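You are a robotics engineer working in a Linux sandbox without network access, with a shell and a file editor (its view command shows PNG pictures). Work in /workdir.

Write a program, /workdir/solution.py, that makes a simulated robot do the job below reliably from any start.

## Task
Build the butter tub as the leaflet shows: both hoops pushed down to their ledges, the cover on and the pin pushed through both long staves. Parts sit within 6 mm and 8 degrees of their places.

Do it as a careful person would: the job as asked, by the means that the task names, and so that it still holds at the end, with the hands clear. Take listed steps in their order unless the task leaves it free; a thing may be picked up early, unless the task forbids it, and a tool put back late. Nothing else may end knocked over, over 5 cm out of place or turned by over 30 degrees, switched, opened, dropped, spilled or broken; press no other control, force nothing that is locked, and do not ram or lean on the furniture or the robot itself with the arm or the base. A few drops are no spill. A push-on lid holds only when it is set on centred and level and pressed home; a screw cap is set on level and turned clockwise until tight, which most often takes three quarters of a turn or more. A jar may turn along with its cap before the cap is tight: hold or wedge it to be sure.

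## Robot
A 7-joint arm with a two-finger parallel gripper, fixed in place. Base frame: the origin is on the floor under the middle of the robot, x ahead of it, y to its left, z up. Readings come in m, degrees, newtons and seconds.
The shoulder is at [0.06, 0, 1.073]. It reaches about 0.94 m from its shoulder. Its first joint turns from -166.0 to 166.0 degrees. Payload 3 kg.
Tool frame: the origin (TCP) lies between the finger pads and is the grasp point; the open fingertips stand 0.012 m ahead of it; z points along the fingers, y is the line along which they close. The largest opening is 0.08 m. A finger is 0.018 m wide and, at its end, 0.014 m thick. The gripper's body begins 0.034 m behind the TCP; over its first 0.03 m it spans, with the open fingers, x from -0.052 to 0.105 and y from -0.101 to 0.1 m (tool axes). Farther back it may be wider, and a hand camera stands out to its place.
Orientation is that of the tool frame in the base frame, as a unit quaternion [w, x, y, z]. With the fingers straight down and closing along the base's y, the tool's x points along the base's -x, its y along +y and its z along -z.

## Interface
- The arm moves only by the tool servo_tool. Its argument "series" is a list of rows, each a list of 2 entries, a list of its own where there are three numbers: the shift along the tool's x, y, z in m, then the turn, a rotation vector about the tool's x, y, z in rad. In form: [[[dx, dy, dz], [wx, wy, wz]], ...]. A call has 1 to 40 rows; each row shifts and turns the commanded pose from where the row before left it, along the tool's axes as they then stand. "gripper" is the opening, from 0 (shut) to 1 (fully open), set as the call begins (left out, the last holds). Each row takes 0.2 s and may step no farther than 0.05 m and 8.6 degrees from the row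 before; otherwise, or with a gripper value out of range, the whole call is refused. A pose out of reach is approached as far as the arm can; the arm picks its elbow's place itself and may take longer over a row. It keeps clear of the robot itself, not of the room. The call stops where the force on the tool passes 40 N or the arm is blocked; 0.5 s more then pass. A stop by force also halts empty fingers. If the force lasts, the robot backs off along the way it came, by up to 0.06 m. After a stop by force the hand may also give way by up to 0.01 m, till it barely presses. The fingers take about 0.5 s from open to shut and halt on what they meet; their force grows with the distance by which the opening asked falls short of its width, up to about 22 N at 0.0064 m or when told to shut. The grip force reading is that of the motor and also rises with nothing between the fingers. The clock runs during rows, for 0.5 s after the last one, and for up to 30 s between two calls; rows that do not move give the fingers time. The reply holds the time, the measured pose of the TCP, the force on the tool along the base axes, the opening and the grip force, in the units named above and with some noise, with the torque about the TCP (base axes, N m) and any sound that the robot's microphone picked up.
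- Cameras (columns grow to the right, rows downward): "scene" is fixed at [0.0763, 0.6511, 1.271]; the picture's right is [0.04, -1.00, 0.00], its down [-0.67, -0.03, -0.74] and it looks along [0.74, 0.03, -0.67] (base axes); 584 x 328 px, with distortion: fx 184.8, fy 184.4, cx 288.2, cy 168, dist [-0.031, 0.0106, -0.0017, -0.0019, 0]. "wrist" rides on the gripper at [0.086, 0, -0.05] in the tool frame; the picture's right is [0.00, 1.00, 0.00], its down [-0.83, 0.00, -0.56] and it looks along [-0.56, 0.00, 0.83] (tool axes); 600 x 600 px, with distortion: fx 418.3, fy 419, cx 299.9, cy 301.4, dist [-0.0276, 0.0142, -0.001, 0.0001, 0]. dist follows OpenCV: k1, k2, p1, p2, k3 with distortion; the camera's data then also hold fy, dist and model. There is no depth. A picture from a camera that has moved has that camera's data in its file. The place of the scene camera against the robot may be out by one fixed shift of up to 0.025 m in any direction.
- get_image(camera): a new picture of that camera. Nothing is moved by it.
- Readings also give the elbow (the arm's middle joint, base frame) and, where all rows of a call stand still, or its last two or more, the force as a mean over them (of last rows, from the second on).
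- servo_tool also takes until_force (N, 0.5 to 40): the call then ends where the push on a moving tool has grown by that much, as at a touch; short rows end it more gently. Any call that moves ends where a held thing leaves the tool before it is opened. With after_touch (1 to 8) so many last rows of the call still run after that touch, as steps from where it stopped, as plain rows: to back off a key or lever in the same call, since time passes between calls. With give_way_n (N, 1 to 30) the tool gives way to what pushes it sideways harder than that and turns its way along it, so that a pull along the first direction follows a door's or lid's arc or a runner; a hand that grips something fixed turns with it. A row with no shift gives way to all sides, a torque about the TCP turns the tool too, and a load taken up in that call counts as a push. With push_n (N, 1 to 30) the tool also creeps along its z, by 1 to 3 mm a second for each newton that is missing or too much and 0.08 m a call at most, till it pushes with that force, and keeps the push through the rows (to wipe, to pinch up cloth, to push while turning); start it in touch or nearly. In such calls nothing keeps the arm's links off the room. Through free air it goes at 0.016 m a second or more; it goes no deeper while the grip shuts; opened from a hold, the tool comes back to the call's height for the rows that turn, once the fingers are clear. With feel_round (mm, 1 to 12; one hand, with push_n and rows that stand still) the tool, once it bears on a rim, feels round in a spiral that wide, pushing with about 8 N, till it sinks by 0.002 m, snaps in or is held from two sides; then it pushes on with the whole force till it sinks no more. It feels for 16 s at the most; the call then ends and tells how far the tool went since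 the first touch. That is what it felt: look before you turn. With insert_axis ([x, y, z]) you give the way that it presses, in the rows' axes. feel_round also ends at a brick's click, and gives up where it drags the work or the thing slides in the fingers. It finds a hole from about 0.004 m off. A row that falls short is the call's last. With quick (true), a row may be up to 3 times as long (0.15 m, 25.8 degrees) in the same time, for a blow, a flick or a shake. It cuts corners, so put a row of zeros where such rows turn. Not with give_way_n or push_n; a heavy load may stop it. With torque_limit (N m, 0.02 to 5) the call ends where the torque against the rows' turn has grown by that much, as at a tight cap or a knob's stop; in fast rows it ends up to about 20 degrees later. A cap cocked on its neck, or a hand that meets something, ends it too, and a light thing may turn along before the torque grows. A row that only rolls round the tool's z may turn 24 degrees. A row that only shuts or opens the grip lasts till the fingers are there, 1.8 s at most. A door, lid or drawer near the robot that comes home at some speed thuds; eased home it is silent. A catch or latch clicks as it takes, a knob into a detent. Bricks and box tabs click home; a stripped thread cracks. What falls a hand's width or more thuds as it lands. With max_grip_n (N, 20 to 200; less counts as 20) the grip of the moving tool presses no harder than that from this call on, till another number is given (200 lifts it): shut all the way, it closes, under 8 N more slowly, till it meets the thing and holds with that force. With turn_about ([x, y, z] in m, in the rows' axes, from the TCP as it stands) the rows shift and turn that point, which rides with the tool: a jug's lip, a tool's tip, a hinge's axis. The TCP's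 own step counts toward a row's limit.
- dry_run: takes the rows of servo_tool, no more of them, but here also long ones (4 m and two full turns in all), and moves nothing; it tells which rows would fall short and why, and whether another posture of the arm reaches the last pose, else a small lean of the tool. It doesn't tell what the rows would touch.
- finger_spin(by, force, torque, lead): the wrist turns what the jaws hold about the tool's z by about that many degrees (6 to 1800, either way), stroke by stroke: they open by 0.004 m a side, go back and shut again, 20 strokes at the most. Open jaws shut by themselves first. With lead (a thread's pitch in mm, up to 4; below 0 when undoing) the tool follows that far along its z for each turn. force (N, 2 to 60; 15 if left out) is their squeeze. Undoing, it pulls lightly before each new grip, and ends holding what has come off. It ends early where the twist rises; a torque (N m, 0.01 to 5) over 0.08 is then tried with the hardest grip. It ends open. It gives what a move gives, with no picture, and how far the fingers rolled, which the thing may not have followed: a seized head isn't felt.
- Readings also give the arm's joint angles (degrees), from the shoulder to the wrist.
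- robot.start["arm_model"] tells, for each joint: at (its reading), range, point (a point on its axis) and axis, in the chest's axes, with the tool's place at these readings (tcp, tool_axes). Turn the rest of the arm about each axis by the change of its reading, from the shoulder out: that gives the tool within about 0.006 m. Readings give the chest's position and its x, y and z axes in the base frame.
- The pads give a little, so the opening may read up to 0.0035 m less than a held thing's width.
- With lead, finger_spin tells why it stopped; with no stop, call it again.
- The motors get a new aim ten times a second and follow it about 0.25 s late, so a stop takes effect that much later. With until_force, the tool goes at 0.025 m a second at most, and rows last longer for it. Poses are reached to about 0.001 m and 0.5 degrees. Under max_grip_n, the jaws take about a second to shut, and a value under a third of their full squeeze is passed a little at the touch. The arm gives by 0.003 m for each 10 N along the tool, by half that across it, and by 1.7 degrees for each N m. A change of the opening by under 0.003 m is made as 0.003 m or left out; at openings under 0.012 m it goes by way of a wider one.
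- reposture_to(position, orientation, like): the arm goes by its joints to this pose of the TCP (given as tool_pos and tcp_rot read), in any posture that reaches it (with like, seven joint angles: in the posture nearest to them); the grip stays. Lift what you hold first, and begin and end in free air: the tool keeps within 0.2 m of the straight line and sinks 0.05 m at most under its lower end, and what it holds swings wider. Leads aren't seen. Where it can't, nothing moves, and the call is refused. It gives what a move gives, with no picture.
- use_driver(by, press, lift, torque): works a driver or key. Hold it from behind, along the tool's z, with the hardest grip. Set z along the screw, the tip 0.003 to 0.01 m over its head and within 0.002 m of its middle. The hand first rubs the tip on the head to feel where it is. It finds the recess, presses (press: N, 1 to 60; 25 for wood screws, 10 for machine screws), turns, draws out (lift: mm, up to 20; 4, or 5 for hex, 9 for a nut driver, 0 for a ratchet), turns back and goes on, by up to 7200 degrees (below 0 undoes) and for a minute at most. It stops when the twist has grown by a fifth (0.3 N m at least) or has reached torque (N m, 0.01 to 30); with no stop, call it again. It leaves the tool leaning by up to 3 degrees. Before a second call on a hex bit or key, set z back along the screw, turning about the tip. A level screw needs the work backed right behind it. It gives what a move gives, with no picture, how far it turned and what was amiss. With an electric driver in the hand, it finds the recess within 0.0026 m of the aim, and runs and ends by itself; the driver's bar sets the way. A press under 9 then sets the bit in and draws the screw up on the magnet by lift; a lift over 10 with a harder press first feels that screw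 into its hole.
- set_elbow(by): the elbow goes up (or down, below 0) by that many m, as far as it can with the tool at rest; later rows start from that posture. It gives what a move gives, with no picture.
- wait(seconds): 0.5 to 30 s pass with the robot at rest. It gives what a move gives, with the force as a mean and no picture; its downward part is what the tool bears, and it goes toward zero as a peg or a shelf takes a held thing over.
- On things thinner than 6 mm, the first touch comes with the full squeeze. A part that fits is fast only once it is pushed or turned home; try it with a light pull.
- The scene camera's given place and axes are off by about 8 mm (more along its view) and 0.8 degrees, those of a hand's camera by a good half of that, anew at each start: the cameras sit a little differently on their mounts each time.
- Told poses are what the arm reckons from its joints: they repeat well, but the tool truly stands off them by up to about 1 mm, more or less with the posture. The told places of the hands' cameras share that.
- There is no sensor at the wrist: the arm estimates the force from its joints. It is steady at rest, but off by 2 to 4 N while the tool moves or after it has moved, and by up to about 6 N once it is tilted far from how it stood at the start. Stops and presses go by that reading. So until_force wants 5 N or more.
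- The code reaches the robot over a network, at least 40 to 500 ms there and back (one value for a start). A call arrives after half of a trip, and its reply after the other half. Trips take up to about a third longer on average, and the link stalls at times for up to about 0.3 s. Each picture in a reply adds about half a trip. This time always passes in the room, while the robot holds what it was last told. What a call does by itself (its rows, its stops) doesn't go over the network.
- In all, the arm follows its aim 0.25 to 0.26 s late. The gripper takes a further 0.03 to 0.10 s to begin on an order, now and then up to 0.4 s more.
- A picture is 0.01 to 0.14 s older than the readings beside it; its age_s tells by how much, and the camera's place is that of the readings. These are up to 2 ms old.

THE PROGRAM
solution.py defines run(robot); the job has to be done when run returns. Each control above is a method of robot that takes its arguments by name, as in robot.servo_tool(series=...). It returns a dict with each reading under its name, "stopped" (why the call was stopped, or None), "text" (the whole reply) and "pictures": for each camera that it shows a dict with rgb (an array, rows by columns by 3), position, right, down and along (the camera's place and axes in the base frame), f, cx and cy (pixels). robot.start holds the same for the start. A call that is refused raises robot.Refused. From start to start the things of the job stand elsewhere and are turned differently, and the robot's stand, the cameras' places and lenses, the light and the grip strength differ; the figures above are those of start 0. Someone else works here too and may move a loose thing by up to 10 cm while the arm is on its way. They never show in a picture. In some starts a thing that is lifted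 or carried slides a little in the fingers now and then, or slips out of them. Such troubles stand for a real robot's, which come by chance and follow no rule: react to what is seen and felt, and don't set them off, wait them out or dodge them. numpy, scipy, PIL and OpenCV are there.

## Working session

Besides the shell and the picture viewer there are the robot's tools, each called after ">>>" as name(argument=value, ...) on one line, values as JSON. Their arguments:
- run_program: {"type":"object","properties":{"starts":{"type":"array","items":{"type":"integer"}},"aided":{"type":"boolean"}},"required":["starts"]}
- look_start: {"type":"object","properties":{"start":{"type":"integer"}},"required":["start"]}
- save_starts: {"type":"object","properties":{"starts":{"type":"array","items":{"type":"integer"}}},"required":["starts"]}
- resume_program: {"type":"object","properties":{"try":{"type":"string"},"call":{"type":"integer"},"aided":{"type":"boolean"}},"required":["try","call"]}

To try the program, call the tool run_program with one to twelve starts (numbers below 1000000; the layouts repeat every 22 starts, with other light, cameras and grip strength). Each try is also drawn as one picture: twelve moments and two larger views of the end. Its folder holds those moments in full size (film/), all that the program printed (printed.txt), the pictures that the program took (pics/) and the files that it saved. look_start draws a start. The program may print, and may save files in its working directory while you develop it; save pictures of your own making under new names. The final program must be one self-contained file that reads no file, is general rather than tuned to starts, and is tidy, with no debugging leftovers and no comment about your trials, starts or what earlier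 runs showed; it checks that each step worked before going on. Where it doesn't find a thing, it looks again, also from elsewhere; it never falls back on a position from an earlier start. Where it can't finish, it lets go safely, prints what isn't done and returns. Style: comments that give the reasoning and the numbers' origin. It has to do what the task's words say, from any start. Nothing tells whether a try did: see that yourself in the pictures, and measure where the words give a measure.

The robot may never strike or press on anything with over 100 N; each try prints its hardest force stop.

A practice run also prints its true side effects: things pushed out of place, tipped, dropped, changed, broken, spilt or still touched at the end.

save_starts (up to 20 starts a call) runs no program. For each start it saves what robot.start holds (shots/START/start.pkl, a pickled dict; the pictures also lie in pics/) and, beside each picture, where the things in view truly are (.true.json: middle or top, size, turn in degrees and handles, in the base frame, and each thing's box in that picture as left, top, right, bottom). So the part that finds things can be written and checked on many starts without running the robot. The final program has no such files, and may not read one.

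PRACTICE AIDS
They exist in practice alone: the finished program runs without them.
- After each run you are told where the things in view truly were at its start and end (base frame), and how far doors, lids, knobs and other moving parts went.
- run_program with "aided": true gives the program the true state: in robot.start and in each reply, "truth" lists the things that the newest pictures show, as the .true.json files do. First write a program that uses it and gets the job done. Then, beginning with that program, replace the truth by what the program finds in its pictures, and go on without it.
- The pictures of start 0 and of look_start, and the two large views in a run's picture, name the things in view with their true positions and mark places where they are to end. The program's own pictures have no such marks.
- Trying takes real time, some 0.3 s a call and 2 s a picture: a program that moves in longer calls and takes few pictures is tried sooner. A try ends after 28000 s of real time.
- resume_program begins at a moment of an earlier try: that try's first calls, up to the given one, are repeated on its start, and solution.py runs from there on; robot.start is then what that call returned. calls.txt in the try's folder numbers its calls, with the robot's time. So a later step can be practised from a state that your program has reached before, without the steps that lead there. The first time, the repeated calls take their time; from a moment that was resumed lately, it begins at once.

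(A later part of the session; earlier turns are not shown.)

```bash
cd /workdir/dev; cat src/10_geometry.py src/20_parts.py src/30_arm.py
```

```text
from contextlib import contextmanager
from functools import cached_property, lru_cache
from itertools import product

import cv2
import numpy as np
from scipy.spatial.transform import Rotation

# ------------------------------------------------------------------ geometry
# Lengths are in m and angles in rad unless a name says otherwise. A pose is a
# 4 x 4 matrix. A box is a 5 x 3 array: its three axes, its middle, its half sizes.

MM = 0.001
DEG = np.pi / 180
UP = np.array([0.0, 0.0, 1.0])
norm = np.linalg.norm


def unit(v):
    v = np.asarray(v, float)
    return v / (norm(v, axis=-1, keepdims=True) + 1e-12)


def dot(a, b):
    return np.einsum("...i,...i->...", a, b)


def rot(axis, angle):
    """Rotation matrices about x, y or z (axis 0, 1, 2)."""
    angle = np.asarray(angle, float)
    i, j = (axis + 1) % 3, (axis + 2) % 3
    R = np.zeros(angle.shape + (3, 3))
    R[..., axis, axis] = 1
    R[..., i, i] = R[..., j, j] = np.cos(angle)
    R[..., j, i] = np.sin(angle)
    R[..., i, j] = -R[..., j, i]
    return R


def from_rotvec(w):
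    return Rotation.from_rotvec(w).as_matrix()


def to_rotvec(R):
    return Rotation.from_matrix(R).as_rotvec()


def axes(z, x):
    """The right-handed frame with this z, and its x as near to the given x as can be."""
    z = unit(z)
    y = unit(np.cross(z, x))
    return np.stack([np.cross(y, z), y, z + 0 * y], -1)


def pose(R=np.eye(3), p=(0, 0, 0)):
    R, p = np.asarray(R, float), np.asarray(p, float)
    T = np.zeros(np.broadcast_shapes(R.shape[:-2], p.shape[:-1]) + (4, 4))
    T[..., :3, :3], T[..., :3, 3], T[..., 3, 3] = R, p, 1
    return T


def inv(T):
    Rt = np.swapaxes(T[..., :3, :3], -1, -2)
    return pose(Rt, -(Rt @ T[..., :3, 3:])[..., 0])


def apply(T, points):
    return np.asarray(points, float) @ np.swapaxes(T[..., :3, :3], -1, -2) + (
        T[:3, 3] if T.ndim == 2 else T[..., None, :3, 3])


def shifted(T, by):
    return pose(T[..., :3, :3], T[..., :3, 3] + by)


def heading(v):
    return np.arctan2(v[..., 1], v[..., 0])


def level_dir(angle):
    return rot(2, angle)[..., 0]


def angle_between(a, b):
    return np.arccos(np.clip(dot(unit(a), unit(b)), -1, 1))


def apart(A, B):
    """Distance and angle between two poses."""
    return norm(A[:3, 3] - B[:3, 3]), norm(to_rotvec(A[:3, :3].T @ B[:3, :3]))


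def between(A, B, step, turn):
    """Poses on the straight way from A to B (A left out), at most step and turn apart."""
    w = to_rotvec(A[:3, :3].T @ B[:3, :3])
    way = B[:3, 3] - A[:3, 3]
    n = int(max(1, np.ceil(norm(way) / step), np.ceil(norm(w) / turn)))
    f = np.arange(1, n + 1)[:, None] / n
    return pose(A[:3, :3] @ from_rotvec(f * w), A[:3, 3] + f * way)


def box(x, y, z):
    """A box from its spans along x, y and z in mm."""
    lo, hi = np.sort(np.array([x, y, z], float).T, 0) * MM
    return np.vstack([np.eye(3), (lo + hi) / 2, (hi - lo) / 2])


def placed(T, boxes):
    """Boxes (n) carried by one pose or by many: the result is (..., n, 5, 3)."""
    out = boxes @ np.swapaxes(T[..., None, :3, :3], -1, -2)
    out[..., 3, :] += T[..., None, :3, 3]
    out[..., 4, :] = boxes[..., 4, :]
    return out


def grown(boxes, by):
    out = boxes.copy()
    out[..., 4, :] += by
    return out


SIGNS = np.array([[x, y, z] for x in (-1, 1) for y in (-1, 1) for z in (-1, 1)], float)
NO_BOXES = np.zeros((0, 5, 3))


def corners(boxes):
    return boxes[..., 3:4, :] + (SIGNS * boxes[..., 4:5, :]) @ boxes[..., :3, :]


def point_gaps(points, boxes):
    """Distance of each point (n) from each box (m), 0 inside: (n, m)."""
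    local = points @ boxes[:, :3].reshape(-1, 3).T - dot(boxes[:, :3], boxes[:, 3:4]).ravel()
    out = np.maximum(np.abs(local) - boxes[:, 4].ravel(), 0).reshape(len(points), len(boxes), 3)
    return np.sqrt(dot(out, out))


def pair_gaps(a, b):
    """Gap between boxes a[i] and b[i] by the 15 separating axes; below 0 where they overlap."""
    R = a[:, :3] @ np.swapaxes(b[:, :3], 1, 2)
    A = np.abs(R)
    t = dot(a[:, :3], (b[:, 3] - a[:, 3])[:, None])
    ha, hb = a[:, 4], b[:, 4]
    best = np.maximum((np.abs(t) - ha - dot(A, hb[:, None])).max(1),
                      (np.abs((t[:, None] @ R)[:, 0]) - hb - (ha[:, None] @ A)[:, 0]).max(1))
    i, j = [1, 2, 0], [2, 0, 1]
    reach = np.abs(t[:, j, None] * R[:, i] - t[:, i, None] * R[:, j])
    width = (ha[:, i, None] * A[:, j] + ha[:, j, None] * A[:, i]
             + hb[:, None, i] * A[:, :, j] + hb[:, None, j] * A[:, :, i])
    length = np.sqrt(np.maximum(1 - R * R, 0))
    crossed = np.where(length > 0.05, (reach - width) / np.maximum(length, 0.05), -np.inf)
    return np.maximum(best, crossed.max((1, 2)))


def gaps(moving, fixed, far=0.03):
    """For each moving box, the gap to the nearest fixed box, cut off at far."""
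    flat = moving.reshape(-1, 5, 3)
    out = np.full(len(flat), float(far))
    for s in range(0, len(flat), 4000):
        a = flat[s:s + 4000]
        reach = norm(a[:, 4], axis=1) + far
        lo, hi = (a[:, 3] - reach[:, None]).min(0), (a[:, 3] + reach[:, None]).max(0)
        span = (np.abs(fixed[:, :3]) * fixed[:, 4, :, None]).sum(1)
        b = fixed[((fixed[:, 3] + span > lo) & (fixed[:, 3] - span < hi)).all(1)]
        i, j = np.nonzero(point_gaps(a[:, 3], b) < reach[:, None])
        if len(i):
            np.minimum.at(out, s + i, pair_gaps(a[i], b[j]))
    return out.reshape(moving.shape[:-2])


def hidden(eye, points, boxes):
    """Which points have one of the boxes between them and the eye."""
    if not len(boxes) or not len(points):
        return np.zeros(len(points), bool)
    start = dot(boxes[:, :3], eye - boxes[:, 3:4])
    way = ((points - eye) @ boxes[:, :3].reshape(-1, 3).T).reshape(len(points), -1, 3)
    way = 1 / np.where(np.abs(way) < 1e-9, 1e-9, way)
    mid, half = -start * way, boxes[:, 4] * np.abs(way)
    enter, leave = (mid - half).max(2), (mid + half).min(2)
    return ((enter < leave) & (enter < 1) & (leave > 0)).any(1)


# ------------------------------------------------------------------ the kit
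# Sizes in mm, measured by fitting these same outlines to close pictures of the parts.


def loft(rings, caps=True):
    """Edges (start, end and both face normals) of a solid stacked from counter-clockwise rings along z."""
    S = np.asarray(rings, float) * MM
    nxt = np.roll(S, -1, 1)
    side = unit(np.cross(unit(nxt[1:] - S[:-1]), unit(S[1:] - nxt[:-1])))
    cap = np.tile(UP, (1, S.shape[1], 1))
    faces = np.concatenate([-cap if caps else side[:1], side, cap])
    groups = ((S, S[:-1]), (nxt, S[1:]), (faces[:-1], side), (faces[1:], np.roll(side, 1, 1)))
    return np.stack([np.concatenate([g.reshape(-1, 3) for g in group]) for group in groups], 1)


def outline(ring, z, inward=False):
    """The top edge of an upright wall; inward where the wall faces the ring's middle."""
    A = np.c_[ring, np.full(len(ring), z)] * MM
    B = np.roll(A, -1, 0)
    wall = np.cross(unit(B - A), UP)
    return np.stack([A, B, np.tile(UP, (len(A), 1)), -wall if inward else wall], 1)


def circle(radius, n=48, phase=0.0):
    return radius * level_dir(phase + np.arange(n) * 2 * np.pi / n)[:, :2]


def rectangle(x, y):
    return np.array([(x[0], y[0]), (x[1], y[0]), (x[1], y[1]), (x[0], y[1])], float)


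def at_height(ring, z):
    return np.c_[ring, np.full(len(ring), z)]


def carried(T, edges):
    return np.concatenate([apply(T, edges[:, :2]), edges[:, 2:] @ T[:3, :3].T], 1)


def ring_boxes(inner, outer, z, n=20):
    half = (inner + outer) / 2 * np.tan(np.pi / n)
    return placed(pose(rot(2, np.arange(n) * 2 * np.pi / n)),
                  np.array([box((inner, outer), (-half, half), z)]))[:, 0]


def disc_boxes(apothem, z, n=10):
    """A regular polygon as the union of the strips between its opposite sides."""
    half = apothem * np.tan(np.pi / n)
    return placed(pose(rot(2, np.arange(n // 2) * 2 * np.pi / n)),
                  np.array([box((-apothem, apothem), (-half, half), z)]))[:, 0]


class Shape:
    """A part's edges as sample points, the boxes round it, and boxes within it that hide its far edges."""

    def __init__(self, name, edges, boxes, core=NO_BOXES, step=0.006):
        self.name, self.boxes, self.core = name, np.array(boxes), np.array(core)
        edges = np.concatenate(edges)
        length = norm(edges[:, 1] - edges[:, 0], axis=1)
        bend = angle_between(edges[:, 2], edges[:, 3])
        keep = (length > 1.5 * MM) & (bend > 2 * DEG)
        edges, length, bend = edges[keep], length[keep], bend[keep]
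        count = np.maximum(1, np.round(length / step)).astype(int)
        e = np.repeat(np.arange(len(edges)), count)
        f = np.concatenate([(np.arange(c) + 0.5) / c for c in count])[:, None]
        self.points = edges[e, 0] + f * (edges[e, 1] - edges[e, 0])
        self.along = unit(edges[e, 1] - edges[e, 0])
        self.normals = edges[e, 2:]
        self.length = (length / count)[e]
        # The facets of a round surface show only where they form its outline.
        self.crease = bend[e] > 32 * DEG
        tips = corners(self.boxes).reshape(-1, 3)
        self.middle = (tips.min(0) + tips.max(0)) / 2
        self.size = norm(tips - self.middle, axis=1).max()


def stave_shape(name, height):
    """Origin: foot of the flat inner face. x points out of the tub and z up the stave."""
    def section(z, thick, cut=0.0, inner=0.0):
        # The sides are bevelled by 18 degrees (ten staves); the outer face is an arc.
        corner = thick - 3.1 * (56 + thick) / 70
        half = [17.5 + 0.325 * x - cut for x in (inner, corner)]
        arc = [(thick - (thick - corner) * s * s, half[1] * s, z) for s in np.linspace(-1, 1, 5)]
        return [(inner, half[0], z), (inner, -half[0], z)] + arc

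    edges = [loft([section(0, 12.7, 2.7, 2.3), section(5.5, 14), section(52, 14), section(55, 11),
                   section(95, 11), section(98, 8), section(height - 5, 8), section(height, 6)])]
    if name == "long stave":
        for x, sign in ((0, -1), (8, 1)):
            rim = outline(circle(HOLE_RADIUS / MM, 12), 0, inward=True)
            edges.append(carried(pose(axes((sign, 0, 0), UP), (x * MM, 0, HOLE_HEIGHT)), rim))
    steps = ((14, 21, (0, 55)), (11, 20, (55, 98)), (8, 19.2, (98, height)))
    shape = Shape(name, edges, [box((0, t), (-w, w), z) for t, w, z in steps],
                  [box((0.4, t - 3.2), (-17.3, 17.3), (max(z[0] - 3, 5), z[1] - 3)) for t, _, z in steps])
    shape.height = height * MM
    # For rough searches: some points on the sharp edges, and the straight edges that a line
    # in space may be, each with the number of turns to try about it.
    lengthwise = np.flatnonzero(shape.crease & (np.abs(shape.along[:, 2]) > 0.95))
    crosswise = np.flatnonzero(shape.crease & (np.abs(shape.along[:, 1]) > 0.9)
                               & (np.abs(np.abs(shape.points[:, 1]) - 0.011) < 0.006))
    crosswise = crosswise[np.abs(shape.points[crosswise, 2] - shape.middle[2]) > 0.058]
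    shape.sparse = np.r_[lengthwise[::3], crosswise]
    y = shape.points[shape.sparse, 1]
    side = np.arange(len(y)) < len(lengthwise[::3])
    shape.regions = np.float32([side & (y > 0), side & (y < 0), ~side]).T
    runs = [((0, 17.5, 3), (0, 17.5, height)), ((10.9, 21, 5), (10.9, 21, 52)), ((8, 20.1, 55), (8, 20.1, 95)),
            ((11.5, 21.2, 5), (7.5, 20, 95)), ((11.5, 21.2, 5), (4, 19, height)), ((5.2, 19.2, 98), (5.2, 19.2, height))]
    shape.anchors = [(*(np.array(run) * (MM, side * MM, MM)), 48) for run in runs for side in (-1, 1)]
    shape.anchors += [(*(np.array([(x, -18, z), (x, 18, z)]) * MM), 120)
                      for x, z in ((2, 0), (11, 3), (11, 53), (8, 96), (2, height))]
    return shape


def hoop_shape(name, inner):
    """Origin: middle of the lower rim. The wall is 4.5 mm thick and 17 mm high."""
    outer = inner + 4.5
    rims = np.concatenate([outline(circle(outer), 17), outline(circle(inner), 17, inward=True)])
    lower = carried(pose(rot(0, np.pi), (0, 0, 17 * MM)), rims)
    shape = Shape(name, [rims, lower], ring_boxes(inner, outer, (0, 17)),
                  ring_boxes(inner + 1, outer - 1.5, (1, 16)), step=0.009)
    shape.radius = (inner + outer) / 2 * MM
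    return shape


def cover_shape():
    """Origin: middle of the plug's underside. x runs along the handle, from flat to flat."""
    first = np.arccos(53.4 / 62.9)
    angles = np.linspace(first, np.pi - first, 15)
    rim = 62.9 * level_dir(np.r_[angles, angles + np.pi])[:, :2]
    handle = rectangle((-39.5, 39.5), (-7.4, 7.4))
    edges = [loft([at_height(rim, 8), at_height(rim, 17)]),
             loft([at_height(handle, 17), at_height(handle, 32)], caps=False)]
    grip = box((-39.5, 39.5), (-7.4, 7.4), (17, 32))
    boxes = [grip, box((-53.4, 53.4), (-40, 40), (0, 17)), box((-42, 42), (-54, 54), (0, 17)),
             box((-25, 25), (-62, 62), (8, 17))]
    core = [grown(grip, -0.5 * MM), box((-52, 52), (-33, 33), (9, 16.5)), box((-33, 33), (-52, 52), (9, 16.5))]
    return Shape("cover", edges, boxes, core, step=0.008)


def pin_shape():
    """Origin: the tip. z runs to the head."""
    profile = ((3, 0), (5, 5), (5, 145), (9.9, 145.01), (9.9, 171.5))
    return Shape("pin", [loft([at_height(circle(r, 20), z) for r, z in profile])],
                 [box((-5, 5), (-5, 5), (0, 145)), box((-9.5, 9.5), (-9.5, 9.5), (145, 171.5))],
                 [box((-3.3, 3.3), (-3.3, 3.3), (1, 146)), box((-6.8, 6.8), (-6.8, 6.8), (145.5, 171))])


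def bottom_shape(rim):
    """Origin: middle of the underside. x points at one of the ten flats of the floor."""
    floor = circle(53.1 / np.cos(np.pi / 10), 10, np.pi / 10)
    edges = [outline(floor, 26), outline(circle(74.5), 28), outline(circle(71.05), 28, inward=True)]
    return Shape("tub bottom", edges if rim else edges[:1],
                 np.concatenate([ring_boxes(71, 74.5, (0, 28)), disc_boxes(54.5, (0, 26))]),
                 np.concatenate([ring_boxes(71.3, 73.3, (0, 27)), disc_boxes(52.3, (0, 25))]), step=0.008)


def board_shape():
    """Origin: on the board's face where the tub belongs. The two racks lie toward -x."""
    edges = [outline(rectangle((-430, 430), (-215, 115)), -1.8)]     # below its eased corner
    boxes = [box((-430, 430), (-215, 115), (-12, 0))]
    for y in RACK_ROWS:
        edges.append(outline(rectangle((-400, -130), (y - 31, y + 31)), RACK_HEIGHT))
        boxes.append(box((-400, -130), (y - 31, y + 31), (0, RACK_HEIGHT)))
        edges += [outline(rectangle((x - 8, x + 8), (y - 23.5, y + 23.5)), RACK_HEIGHT, inward=True)
                  for x in RACK_SLOTS]
    boxes += [box((x - 6, x + 6), (-176, -146), (0, 23)) for x in (-47, 30)]     # the pin's rests
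    # Between its slots a rack is solid.
    ends = np.r_[-400, np.add.outer(RACK_SLOTS, (-8, 8)).ravel(), -130].reshape(-1, 2)
    core = [box(x, (y - 31, y + 31), (0, RACK_HEIGHT)) for x in ends for y in RACK_ROWS]
    core += [box((-400, -130), (y + s * 23.5, y + s * 31), (0, RACK_HEIGHT)) for s in (-1, 1) for y in RACK_ROWS]
    return Shape("board", edges, boxes, grown(np.array(boxes[:1] + core), -MM), step=0.012)


RACK_ROWS, RACK_SLOTS, RACK_HEIGHT = (5, -135), (-375, -320, -265, -210, -155), 21.5
BOARD_THICKNESS = 0.010
HOLE_HEIGHT, HOLE_RADIUS = 0.160, 0.0065
SHORT, LONG = stave_shape("short stave", 125), stave_shape("long stave", 180)
LIGHT_HOOP, DARK_HOOP = hoop_shape("light hoop", 66.6), hoop_shape("dark hoop", 63.6)
BOTTOM, FLOOR = bottom_shape(rim=True), bottom_shape(rim=False)
COVER, PIN, BOARD = cover_shape(), pin_shape(), board_shape()


class Part:
    """A shape and the pose at which it was last seen."""

    def __init__(self, shape, T, score=0.0):
        self.shape, self.T, self.score = shape, T, score
        self.gain = self.lead = self.shown = 0.0
        self.failed = []        # grasps that did not hold, as tool poses in the part's frame
        self.shoves = 0         # how often it was moved only to make room

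    @property
    def boxes(self):
        return placed(self.T, self.shape.boxes)

    @property
    def middle(self):
        return apply(self.T, self.shape.middle)


def boxes_of(parts):
    return np.concatenate([NO_BOXES] + [part.boxes for part in parts])


# ------------------------------------------------------------------ the arm's kinematics and bulk
# Link vectors with all joints at 0, as they follow from robot.start["arm_model"].

SHOULDER = np.array([0.06, 0.0, 1.073])
UPPER_ARM = np.array([0.0825, 0.0, 0.316])
FOREARM = np.array([-0.0825, 0.0, 0.384])
WRIST_TO_TCP = np.array([-0.088, 0.0, 0.207])
LIMITS = DEG * np.array([[-164, 164], [-99, 99], [-164, 164], [6, 174],
                         [-164, 164], [-33, 179], [-209, 119]], float)
FULL_OPENING = 0.08

# The hand in the tool frame. The outer spans are the data sheet's; the steps
# between them were measured in pictures of the hand.
HAND = np.array([
    box((-21, 21), (-101, 101), (-64, -34)),     # body, near the fingers
    box((-26, 26), (-104, 102), (-104, -64)),    # body, behind
    box((-32, 32), (-70, 70), (-104, -76)),      # body, round the flange
    box((-52, -20), (-23, 23), (-95, -46)),      # box on its back
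    box((72, 106), (-17, 17), (-85, -44)),       # camera
    box((30, 80), (-8, 8), (-108, -66)),         # camera's stalk
    box((-45, 45), (-102, 45), (-158, -100)),    # flange with its grip
])
WRIST_BULK = np.array([box((-132, 48), (-56, 56), (-82, 51))])
FOREARM_BULK = np.array([box((-56, 56), (-60, 130), (-260, 53))])
# The robot's own column and the camera pole behind it, in the base frame.
ROBOT_BULK = np.array([box((-160, 160), (-150, 150), (600, 1200))])
# The wrist camera in the tool frame: its right, down and along axes and its place.
CAMERA = pose(axes((-0.56, 0, 0.83), (0, 1, 0)), (0.086, 0, -0.05))


def fingers(opening):
    """Each finger as three boxes: it is 14 mm thick at its end and 27 mm at its root."""
    y = opening / 2 / MM
    return np.array([box((-w, w), (s * y, s * (y + thick)), z) for s in (-1, 1)
                     for w, thick, z in ((9, 14, (0, 12)), (9.5, 18, (-12, 0)), (11, 27, (-34, -12)))])


def hand_boxes(opening):
    return np.concatenate([fingers(opening), HAND])


def chain(q):
    """The frames after each joint, and the places of elbow, wrist and TCP."""
    frames = [rot(2, q[..., 0])]
    for joint, axis in enumerate((1, 2, 1, 2, 1, 2), 1):
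        frames.append(frames[-1] @ rot(axis, q[..., joint]))
    elbow = SHOULDER + frames[2] @ UPPER_ARM
    wrist = elbow + frames[3] @ FOREARM
    return frames, elbow, wrist, wrist + frames[5] @ WRIST_TO_TCP


def tool_pose(q):
    frames, _, _, tcp = chain(q)
    return pose(frames[6], tcp)


def link_boxes(q):
    frames, _, wrist, _ = chain(q)
    return np.concatenate([placed(pose(frames[5], wrist), WRIST_BULK),
                           placed(pose(frames[4], wrist), FOREARM_BULK)], -3)


def joint_room(q):
    return np.minimum(q - LIMITS[:, 0], LIMITS[:, 1] - q)


def posture_cost(q):
    """Low for an upright elbow, far from the joints' stops and from full stretch (joint 4 at 27 degrees)."""
    return (0.5 * q[..., 2] ** 2 + 0.1 * q[..., 4] ** 2
            + 15 * (np.maximum(0, 0.35 - joint_room(q)) ** 2).sum(-1)
            + 8 * np.maximum(0, 55 * DEG - q[..., 3]) ** 2)


def postures(T, steps=110):
    """All postures that reach a pose, best first. For a given joint 7 the rest has a closed form."""
    q7 = np.linspace(*LIMITS[6], steps)
    R6 = T[:3, :3] @ rot(2, -q7)
    to_wrist = T[:3, 3] - R6 @ WRIST_TO_TCP - SHOULDER
    a, b = norm(UPPER_ARM), norm(FOREARM)
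    straight = np.arctan2(UPPER_ARM[0], UPPER_ARM[2]) - np.arctan2(FOREARM[0], FOREARM[2])
    with np.errstate(invalid="ignore"):
        q4 = straight + np.arccos((dot(to_wrist, to_wrist) - a * a - b * b) / (2 * a * b))
        in4 = rot(1, -q4) @ UPPER_ARM + FOREARM
        in6 = (to_wrist[:, None] @ R6)[:, 0]
        q5 = np.arcsin(-in6[:, 1] / in4[:, 0])
    k = np.tile(np.flatnonzero(np.isfinite(q5)), 2)
    q5 = q5[k]
    q5[len(k) // 2:] = -q5[len(k) // 2:] % (2 * np.pi) - np.pi
    q6 = np.arctan2(in4[k, 0] * np.cos(q5), in4[k, 2]) - np.arctan2(in6[k, 0], in6[k, 2])
    q6 = (q6 + np.pi / 2) % (2 * np.pi) - np.pi / 2
    R3 = R6[k] @ rot(1, -q6) @ rot(2, -q5) @ rot(1, -q4[k])
    q = np.concatenate([np.stack([
        np.arctan2(s * R3[:, 1, 2], s * R3[:, 0, 2]), s * np.arccos(np.clip(R3[:, 2, 2], -1, 1)),
        np.arctan2(s * R3[:, 2, 1], -s * R3[:, 2, 0]), q4[k], q5, q6, q7[k]], -1) for s in (1, -1)])
    q = q[(joint_room(q).min(1) > 6 * DEG) & (q[:, 3] > 36 * DEG) & (np.abs(q[:, 2]) < 75 * DEG)]
    return q[np.argsort(posture_cost(q))]


def follow(q, poses):
    """The postures along close-set poses by least joint motion, as the servo goes; None if it cannot."""
    out = []
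    for T in poses:
        before = q
        for _ in range(6):
            frames, elbow, wrist, tcp = chain(q)
            E = T[:3, :3] @ frames[6].T
            error = np.r_[T[:3, 3] - tcp, (E - E.T)[[2, 0, 1], [1, 2, 0]] / 2]
            if norm(error) < 0.002:
                break
            spin = np.array([F[:, 2 - k % 2] for k, F in enumerate(frames)])
            lever = tcp - np.array([SHOULDER, SHOULDER, SHOULDER, elbow, wrist, wrist, tcp])
            J = np.hstack([np.cross(spin, lever), spin]).T
            q = q + J.T @ np.linalg.solve(J @ J.T + 1e-4 * np.eye(6), error)
        else:
            return None
        if joint_room(q).min() < 2 * DEG or q[3] < 32 * DEG or np.abs(q - before).max() > 25 * DEG:
            return None
        out.append(q)
    return np.array(out)
```

```bash
cd /workdir/dev; cat src/60_motion.py src/70_scene.py
```

```text
# ------------------------------------------------------------------ moving the arm


class Trouble(Exception):
    """A step did not go as planned; the caller looks again and tries anew."""


class Arm:
    """The robot's controls in terms of poses in the base frame."""

    def __init__(self, robot):
        self.robot = robot
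        self.mount = Mount()
        self.aim = np.eye(4)
        self.note(robot.start)

    def note(self, reply):
        w, x, y, z = reply["tcp_rot"]
        self.T = pose(Rotation.from_quat([x, y, z, w]).as_matrix(), reply["tool_pos"])
        self.q = np.array(reply["joint angles"]) * DEG
        self.opening = reply["finger_gap"]
        self.force = np.array(reply.get("mean force", reply["force"]))
        self.stopped = reply["stopped"]
        # Rows count from the commanded pose, which the tool follows to within 1 mm and 0.5 degrees.
        if self.stopped or np.any(np.greater(apart(self.aim, self.T), (1.6 * MM, 0.8 * DEG))):
            self.aim = self.T

    def call(self, control, aim, **arguments):
        try:
            reply = getattr(self.robot, control)(**arguments)
        except self.robot.Refused as refusal:
            raise Trouble(f"{control} was refused: {refusal}") from refusal
        self.aim = aim
        self.note(reply)

    def servo(self, *goals, step=0.04, turn=8 * DEG, rest=0, **options):
        """Straight ways from goal to goal, in rows of 0.2 s, and so many rows at rest after them."""
        way = [self.aim]
        for goal in goals:
            way += list(between(way[-1], goal, step, turn))
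        way = np.array(way + way[-1:] * rest)
        moves = inv(way[:-1]) @ way[1:]
        rows = np.stack([moves[:, :3, 3], to_rotvec(moves[:, :3, :3])], 1).round(7).tolist()
        for first in range(0, len(rows), 40):
            self.call("servo_tool", way[min(first + 40, len(rows))], series=rows[first:first + 40], **options)
            if self.stopped:
                break

    def grip(self, opening, **options):
        self.servo(rest=1, gripper=float(np.clip(opening / FULL_OPENING, 0, 1)), **options)

    def swing(self, q):
        """Go by the joints. Pieces of 80 degrees at most keep the tool on the way that was checked."""
        start = self.q
        pieces = int(np.ceil(np.abs((q - start) * [1, 1, 1, 1, 1, 1, 0.5]).max() / (80 * DEG)))
        for k in range(1, pieces + 1):
            via = start + (q - start) * k / pieces
            T = tool_pose(via)
            x, y, z, w = Rotation.from_matrix(T[:3, :3]).as_quat().tolist()
            self.call("reposture_to", T, position=T[:3, 3].tolist(), orientation=[w, x, y, z],
                      like=(via / DEG).tolist())
            if self.stopped:
                raise Trouble(f"the arm was stopped on its way: {self.stopped}")

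    def feel(self, *goals, force=7, step=0.005):
        """Go gently till a touch; gives how far short of the last goal the tool has stopped."""
        self.servo(*goals, step=step, until_force=force)
        return apart(self.T, goals[-1])[0]

    def picture(self, with_fingers=False):
        # A picture may be 0.14 s older than its readings, so the hand has to be at rest.
        self.servo(rest=1)
        return View(self.robot.get_image(camera="wrist")["pictures"]["wrist"], self.mount,
                    None if with_fingers else self.opening)


def room_on_way(q, tool, obstacles, far=0.03):
    """The least gap of the tool's boxes and the wrist's links over a run of postures."""
    boxes = np.concatenate([placed(tool_pose(q), tool), link_boxes(q)], -3)
    return gaps(boxes, obstacles, far).min()


def joint_line(a, b):
    n = int(np.ceil(np.abs(b - a).max() / (4 * DEG))) + 2
    return np.linspace(a, b, n)


def straight_way(q, goal, tool, obstacles, margin):
    """The postures of a straight servo move if it keeps the margin, or the gap it starts with; else None."""
    way = follow(q, between(tool_pose(q), goal, 0.02, 8 * DEG))
    if way is None:
        return None
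    margin = min(margin, room_on_way(q, tool, obstacles) - 0.5 * MM, room_on_way(way[-1], tool, obstacles) - 0.5 * MM)
    return way if room_on_way(way, tool, obstacles) >= margin else None


def ways_up(q, tool, obstacles):
    """Postures that a straight move up from q reaches, lowest first; far out it also draws the hand in."""
    T = tool_pose(q)
    inward = unit((SHOULDER - T[:3, 3]) * [1, 1, 0])
    found = [q]
    for rise in (0.05, 0.1, 0.16, 0.22, 0.3):
        for pull in (0, 0.35, 0.8, -0.4):
            way = straight_way(q, shifted(T, rise * (UP + pull * inward)), tool, obstacles, 0.01)
            if way is not None:
                found.append(way[-1])
                break
    return found


def route(start, goal, tool, obstacles):
    """A clear way between two postures: [] for a straight move, else the postures between which to swing."""
    way = straight_way(start, tool_pose(goal), tool, obstacles, 0.02)
    if way is not None and np.abs(way[-1] - goal)[3:].max() < 8 * DEG:
        return []
    ups, downs = ways_up(start, tool, obstacles), ways_up(goal, tool, obstacles)
    pairs = sorted(((i, j) for i in range(len(ups)) for j in range(len(downs))), key=sum)
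    for i, j in pairs:
        if room_on_way(joint_line(ups[i], downs[j]), tool, obstacles, 0.05) > 0.035:
            return [ups[i], downs[j]]
    # Failing that, swing by way of a posture with the hand high, level and drawn in.
    for i, j in pairs[::-1][:4]:
        high = np.array([(start[0] + goal[0]) / 2, -10 * DEG, 0, 95 * DEG, 0, 95 * DEG, (start[6] + goal[6]) / 2])
        line = np.concatenate([joint_line(ups[i], high), joint_line(high, downs[j])])
        if room_on_way(line, tool, obstacles, 0.05) > 0.025:
            return [ups[i], high, downs[j]]
    return None


def travel(arm, q, goal, tool, obstacles):
    """Bring the tool to the goal pose in about the posture q."""
    stops = route(arm.q, q, tool, obstacles)
    if stops is None:
        raise Trouble("no clear way for the arm")
    if stops:
        if np.abs(stops[0] - arm.q).max() > 1e-6:
            arm.servo(tool_pose(stops[0]))
        for stop in stops[1:]:
            if not arm.stopped:
                arm.swing(stop)
    if not arm.stopped and np.any(np.greater(apart(arm.T, goal), (1.5 * MM, 1 * DEG))):
        arm.servo(goal)
    if arm.stopped or apart(arm.T, goal)[0] > 6 * MM:
        raise Trouble(f"the arm did not get there: {arm.stopped}")


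def viewpoints(arm, eye, target, tool, obstacles, rolls=None):
    """Postures that put the camera at the eye, looking at the target, the nearest first."""
    look = unit(target - eye)
    base = axes(look, np.cross(eye - SHOULDER, UP))
    found = []
    for roll in np.arange(-180, 180, 20) * DEG if rolls is None else rolls:
        T = pose(base @ rot(2, roll), eye) @ inv(CAMERA)
        q = postures(T)
        if len(q):
            cost = posture_cost(q) + 0.5 * np.abs((q - arm.q) * [1, 1, 1, 1, 1, 1, 0.6]).max(1)
            found.append((cost.min(), q[cost.argmin()], T))
    found.sort(key=lambda f: f[0])
    return (f for f in found if room_on_way(f[1], tool, obstacles) > 0.02)


def look(arm, eye, target, obstacles, rolls=None):
    """Take a picture from about this eye: nearer the robot or higher where it has to be. None if there is no way."""
    tool = hand_boxes(arm.opening)
    inward = unit((SHOULDER - eye) * [1, 1, 0])
    for pull, rise in ((0, 0), (0, 0.04), (0.05, 0), (0.05, 0.06), (0.1, 0), (0.1, 0.1), (0.16, 0.03), (0.24, 0.03)):
        for _, (_, q, T) in zip(range(2), viewpoints(arm, eye + pull * inward + rise * UP, target, tool, obstacles, rolls)):
            try:
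                travel(arm, q, T, tool, obstacles)
            except Trouble:
                continue
            return arm.picture()
    return None


# ------------------------------------------------------------------ what stands where

KIT = {LONG: 2, SHORT: 8, LIGHT_HOOP: 1, DARK_HOOP: 1, COVER: 1, PIN: 1}
STAVES = (LONG, SHORT)


def below(z):
    return np.array([box((-2000, 2000), (-2000, 2000), (z / MM - 300, z / MM))])


def out_from_shoulder(points):
    return norm((points - SHOULDER)[..., :2], axis=-1)


class Scene:
    """The parts as last seen, and the ways to look at them."""

    def __init__(self, arm):
        self.arm = arm
        self.tub = self.board = self.leaflet = None
        self.loose = []             # parts that lie about
        self.built = {}             # parts in their places, by the place's name
        self.strays = np.zeros((0, 2, 3))       # edges of whatever else stands up from the table
        self.views = []             # pictures taken since the hand last touched anything
        # Till the table is known, the hand keeps above the height at which it started.
        self.unknown = below(min(arm.T[2, 3] - 0.04, SHOULDER[2] - 0.06))

    @property
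    def floor(self):
        return self.tub.T[2, 3] - BOARD_THICKNESS

    @property
    def clutter(self):
        return np.concatenate([NO_BOXES] + [post(line, self.floor) for line in self.strays])

    def parts(self, *without):
        fixtures = [p for p in (self.tub, self.board, self.leaflet) if p]
        return [p for p in fixtures + self.loose + list(self.built.values()) if p not in without]

    def obstacles(self, *without):
        table = below(self.floor) if self.board else NO_BOXES
        return np.concatenate([ROBOT_BULK, table, self.unknown, self.clutter, boxes_of(self.parts(*without))])

    def missing(self, shape):
        return KIT[shape] - sum(p.shape is shape for p in self.parts())

    def on_board(self, *point):
        return apply(self.board.T, point)

    def look(self, eye, target, rolls=None):
        view = look(self.arm, eye, target, self.obstacles(), rolls)
        if view:
            self.views.append(view)
        return view

    def find_tub(self):
        """Sweep the hand camera round from on high till it shows the tub's bottom."""
        tub = spot_tub(self.arm.picture())
        self.arm.servo(shifted(self.arm.T, max(0.03, SHOULDER[2] + 0.02 - self.arm.T[2, 3]) * UP))
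        for reach, azimuth in [(r, a * DEG) for r in (0.55, 0.35, 0.75) for a in (20, 60, 100, -20, -60, -100)]:
            if tub.score > 0.55:
                break
            way = level_dir(azimuth)
            view = self.look(SHOULDER + 0.75 * reach * way + 0.16 * UP, SHOULDER + reach * way - 0.35 * UP)
            tub = spot_tub(view) if view else tub
        if tub.score <= 0.55:
            raise Trouble("the tub's bottom is not to be seen")
        self.tub = tub

    def find_board(self):
        """See the tub from several sides, which also shows how the camera sits on its mount; then find the board."""
        tub, mount = self.tub, self.arm.mount
        # The leaflet on its stand is the tallest thing near the work, at 0.26 m.
        self.unknown = below(tub.T[2, 3] + 0.265)
        inward = heading(SHOULDER - tub.middle)
        sightings = []
        for side, lean, roll in ((0, 0.17, 0), (75, 0.15, 70), (-75, 0.15, -70), (0, 0.01, 130), (0, 0.06, -130)):
            eye = tub.middle + lean * level_dir(inward + side * DEG) + 0.35 * UP
            view = self.look(eye, tub.middle, (roll + np.array([0, -25, 25, -50, 50])) * DEG)
            own = view and spot_tub(view)
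            if own and own.score > 0.5 and norm(own.middle - tub.middle) < 0.15:
                own.T = nearest_turn(own.T, (sightings[0][2] if sightings else own).T, 36 * DEG)
                sightings.append((0, view, own))
        if len(sightings) < 3:
            raise Trouble("the tub's bottom is not to be seen from enough sides")
        tub.T = sightings[0][2].T
        calibrate(mount, [tub], sightings)
        self.views = [view for _, view, _ in sightings]
        self.board = find_board(tub, self.views)
        if not self.board:
            raise Trouble("the board is not to be seen")
        tub.T = nearest_turn(tub.T, self.board.T, 36 * DEG)

    def recalibrate(self, views):
        """Many views of the racks and the tub fix the camera's mount to a few tenths of a millimetre."""
        for reaches in ((10, 7, 4, 2), (5, 3, 2)):
            parts = [self.tub, self.board]
            sightings = [(k, view, rate(fit(Part(p.shape, p.T), [view], reaches=reaches, stiffness=LEVEL / 4), [view]))
                         for k, p in enumerate(parts) for view in views]
            calibrate(self.arm.mount, parts, [s for s in sightings if s[2].score > 0.3])

    def scan(self, stations):
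        for eye, target in stations:
            self.look(self.on_board(*eye), self.on_board(*target))

    def survey(self):
        """Look over the whole board and find the kit's parts and all that stands about."""
        self.find_tub()
        self.find_board()
        self.scan(RIGHT_STATIONS)
        self.recalibrate(self.views)
        self.leaflet = find_leaflet(space_lines(self.views, self.floor, self.floor + 0.3)[0], self.board)
        if self.leaflet:
            self.unknown = below(self.floor + 0.2)      # a long stave may stand anywhere
        self.scan(STAVE_STATIONS)
        self.recalibrate(self.views)
        self.search(self.views)
        self.unknown = NO_BOXES

    def search(self, views):
        """Find the missing parts in these views; what else stands up in them is kept as clutter."""
        lines, votes = space_lines(views, self.floor - 4 * MM, self.floor + 0.3)
        near = (np.abs(apply(inv(self.board.T), lines.mean(1))[:, :2] - (-0.05, 0)) < (0.7, 0.35)).all(1)
        lines, votes = lines[near], votes[near]
        for shape in (LIGHT_HOOP, DARK_HOOP, COVER):
            if self.missing(shape):
                for x in (0.3, -0.3):
                    part = find_flat(shape, views, self.parts(), self.on_board(x, 0, 0), 0.38, self.floor)
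                    if part:
                        self.loose.append(part)
                        break
        wanted = self.missing(LONG) + self.missing(SHORT)
        if wanted > 0:
            x, y = np.meshgrid(np.arange(-0.66, 0.36, 0.003), np.arange(-0.26, 0.26, 0.003))
            grid = np.float32(apply(self.board.T, np.dstack([x, y, 0 * x])))
            self.loose += find_staves(lines, views, self.parts(), self.floor, grid, wanted)
        if self.missing(PIN):
            self.loose += filter(None, [find_pin(lines, views, self.parts(), self.floor)])
        odd = (votes >= 3) & (lines[..., 2].max(1) > self.floor + 0.025) & unexplained(lines, self.parts(), 6 * MM)
        unseen = sum(view.shows(self.strays.mean(1)) for view in views) < 4
        self.strays = np.concatenate([lines[odd], self.strays[unseen & unexplained(self.strays, self.parts(), 6 * MM)]])

    def review(self, views):
        """Bring the known parts up to date with these views, forget those that have gone, and seek the missing."""
        self.refit_tub(showing(views, self.tub.middle, 5))
        for part in self.loose + list(self.built.values()):
            near = showing(views, part.middle, 6)
            if len(near) > 2 and not self.update(part, near, 0.36):
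                self.forget(part)
        if any(self.missing(shape) for shape in KIT):
            self.search(views)

    def forget(self, part):
        self.loose = [p for p in self.loose if p is not part]
        self.built = {name: p for name, p in self.built.items() if p is not part}

    def look_round(self, point, wide=0.13):
        """Look at a place from all sides, from above anything that may stand there now."""
        self.views = []
        self.unknown = below(self.floor + 0.2)
        middle = np.r_[point[:2], self.floor + 0.02]
        start = heading(self.arm.T[:3, 3] - middle)
        for k in range(7):
            way = level_dir(start + k * 2 * np.pi / 7)
            self.look(middle + wide * way + 0.31 * UP, middle + 0.25 * wide * way)
        self.review(self.views)
        self.unknown = NO_BOXES

    def look_everywhere(self):
        self.views = []
        self.unknown = below(self.floor + 0.2)
        self.scan(RIGHT_STATIONS + STAVE_STATIONS)
        self.review(self.views)
        self.unknown = NO_BOXES

    def inspect(self, part, count=2, distance=0.22):
        """Take close pictures of a part from sides that show much of it and lie well apart."""
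        ways = np.array([np.cos(e) * level_dir(a) + np.sin(e) * UP
                         for e in (48 * DEG, 68 * DEG) for a in np.arange(10) * 36 * DEG])
        eyes = part.middle + distance * ways
        points, cover = apply(part.T, part.shape.points[::4]), boxes_of(self.parts(part, self.board, self.tub))
        merit = np.array([1 - hidden(eye, points, cover).mean() for eye in eyes])
        merit += 0.4 * np.abs(ways @ part.T[:3, 0]) * (part.shape in STAVES) - 8 * np.maximum(0, out_from_shoulder(eyes) - 0.7)
        views = []
        for _ in range(count + 3):
            spread = np.min([angle_between(ways, v.eye - part.middle) for v in views] + [np.full(len(ways), 45 * DEG)], 0)
            k = np.argmax(merit + 1.5 * spread - 0.4 * norm(eyes - self.arm.T[:3, 3], axis=1))
            merit[k] = -np.inf
            views += filter(None, [self.look(eyes[k], part.middle)])
            if len(views) == count:
                break
        return views

    def refit(self, part, views, reaches=(5, 3, 2, 2), stiffness=LOOSE):
        """A copy of the part fitted to the views, with the other parts in the way."""
        cover = near_boxes(part, views, solid(self.parts(part)))
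        return rate(fit(Part(part.shape, part.T), views, cover, reaches, stiffness), views, cover)

    def stand_under(self, shape, T):
        """The height of what an upright stave stands on. Its steps look alike, so pictures alone may miss it by 3 mm."""
        foot = T[:3, 3]
        if shape not in STAVES or T[2, 2] < np.cos(8 * DEG):
            return None
        in_tub = norm((foot - self.tub.T[:3, 3])[:2]) < 0.07
        height = self.floor + BOARD_THICKNESS * within(apply(inv(self.board.T), foot), BOARD_AREA) + GROOVE_FLOOR * in_tub
        return height if abs(foot[2] - height) < 7 * MM else None

    def update(self, part, views, least=0.42):
        """Fit a part anew from where it was; False if the views do not bear it out there or close by."""
        cover = near_boxes(part, views, solid(self.parts(part)))

        def attempt(T, reaches):
            stand = self.stand_under(part.shape, T)
            if stand is None:
                return rate(fit(Part(part.shape, T), views, cover, reaches), views, cover)
            return rate(fit(Part(part.shape, shifted(T, (stand - T[2, 3]) * UP)), views, cover, reaches, STANDING), views, cover)

        fits = [attempt(part.T, (3, 2, 2)), attempt(part.T, (10, 7, 4, 3, 2, 2))]
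        if max(f.score for f in fits) < 0.66:
            steps = [d * MM * axis for axis in part.T[:3, :3].T for d in (-7, 7)]
            steps += [d * MM * part.T[:3, 0 if part.shape is COVER else 2] for d in (-28, -16, 16, 28)]
            fits += [attempt(shifted(part.T, step), (8, 5, 3, 2, 2)) for step in steps]
        # Of two poses that fit about as well, the one nearer to the old pose is the likelier.
        best = max(fits, key=lambda f: f.gain - 0.02 * f.shown * min(norm(f.middle - part.middle) / (2 * MM), 2))
        if part.shape in STAVES and part in self.loose and len(views) > 1:
            turned = best_turn(best, views, cover)
            best = turned if turned.gain > 1.1 * best.gain else best
        if best.score > least:
            part.T, part.score = best.T, best.score
        # A part that the others hide cannot be said to have gone.
        return best.score > least or fits[0].shown < 60 * len(views)

    def refit_tub(self, views, cover=NO_BOXES):
        """The tub slides on the board when it is nudged, and what is built on it goes along. False if it has gone."""
        if not views:
            return True
        cover = np.concatenate([cover, near_boxes(self.tub, views, boxes_of(self.loose + list(self.built.values())))])
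        tub = rate(fit(Part(BOTTOM, self.tub.T), views, cover, (6, 4, 3, 2, 2), SLIDING), views, cover)
        if tub.score > 0.45 and tub.shown > 400:
            for part in self.built.values():
                part.T = tub.T @ inv(self.tub.T) @ part.T
            self.tub.T = tub.T
        self.tub.score = tub.score
        return tub.score > 0.25 or tub.shown < 400

    def check(self, part):
        """Look closely at a part, unless that has just been done; if it has gone, look for it."""
        close = [v for v in self.views if norm(v.eye - part.middle) < 0.28 and angle_between(v.T[:3, 2], part.middle - v.eye) < 15 * DEG]
        views = close if len(close) > 1 else self.inspect(part)
        if len(views) < 2 or not self.update(part, views):
            self.look_round(part.middle)
            raise Trouble(f"the {part.shape.name} was not where it had been seen")
        return views


def post(line, floor):
    """A box from the table up to a line in space."""
    way = (line[1] - line[0]) * [1, 1, 0]
    half = norm(way) / 2 / MM + 3
    return placed(pose(rot(2, heading(way)), (*line.mean(0)[:2], floor)),
                  np.array([box((-half, half), (-3, 3), (0, (line[:, 2].max() - floor) / MM + 2))]))


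# Eye and target in the board's frame. These show the leaflet's stand and what lies right of the tub.
RIGHT_STATIONS = ([((x, -0.08, 0.39), (0.9 * x, 0.16, 0.03)) for x in (0.0, 0.15, 0.3, 0.45)]
                  + [((x, -0.2, 0.36), (0.9 * x + 0.05, -0.1, 0)) for x in (0.55, 0.42)]
                  + [((x, -0.26, 0.37), (x + 0.03, -0.08, 0)) for x in (0.28, 0.12)])
# Slanting views from the front and along the racks, which show standing
# staves, and views from above. Neighbours are some 0.13 m apart, so that each place is in five or more of them.
STAVE_STATIONS = ([((x, -0.34, 0.31), (x - 0.02, -0.06, 0.02)) for x in (0.0, -0.14, -0.28, -0.42)]
                  + [((-0.58, -0.22, 0.33), (-0.42, -0.06, 0.02))]
                  + [((x, -0.1, 0.37), (x - 0.03, -0.04, 0)) for x in (-0.52, -0.39, -0.26, -0.13)]
                  + [((-0.06, 0.0, 0.3), (-0.28, 0.0, 0.02))]
                  + [((x, 0.06, 0.35), (x - 0.03, 0.05, 0)) for x in (-0.18, -0.31, -0.44)]
                  + [((-0.5, 0.0, 0.31), (-0.26, 0.0, 0.02))])
```

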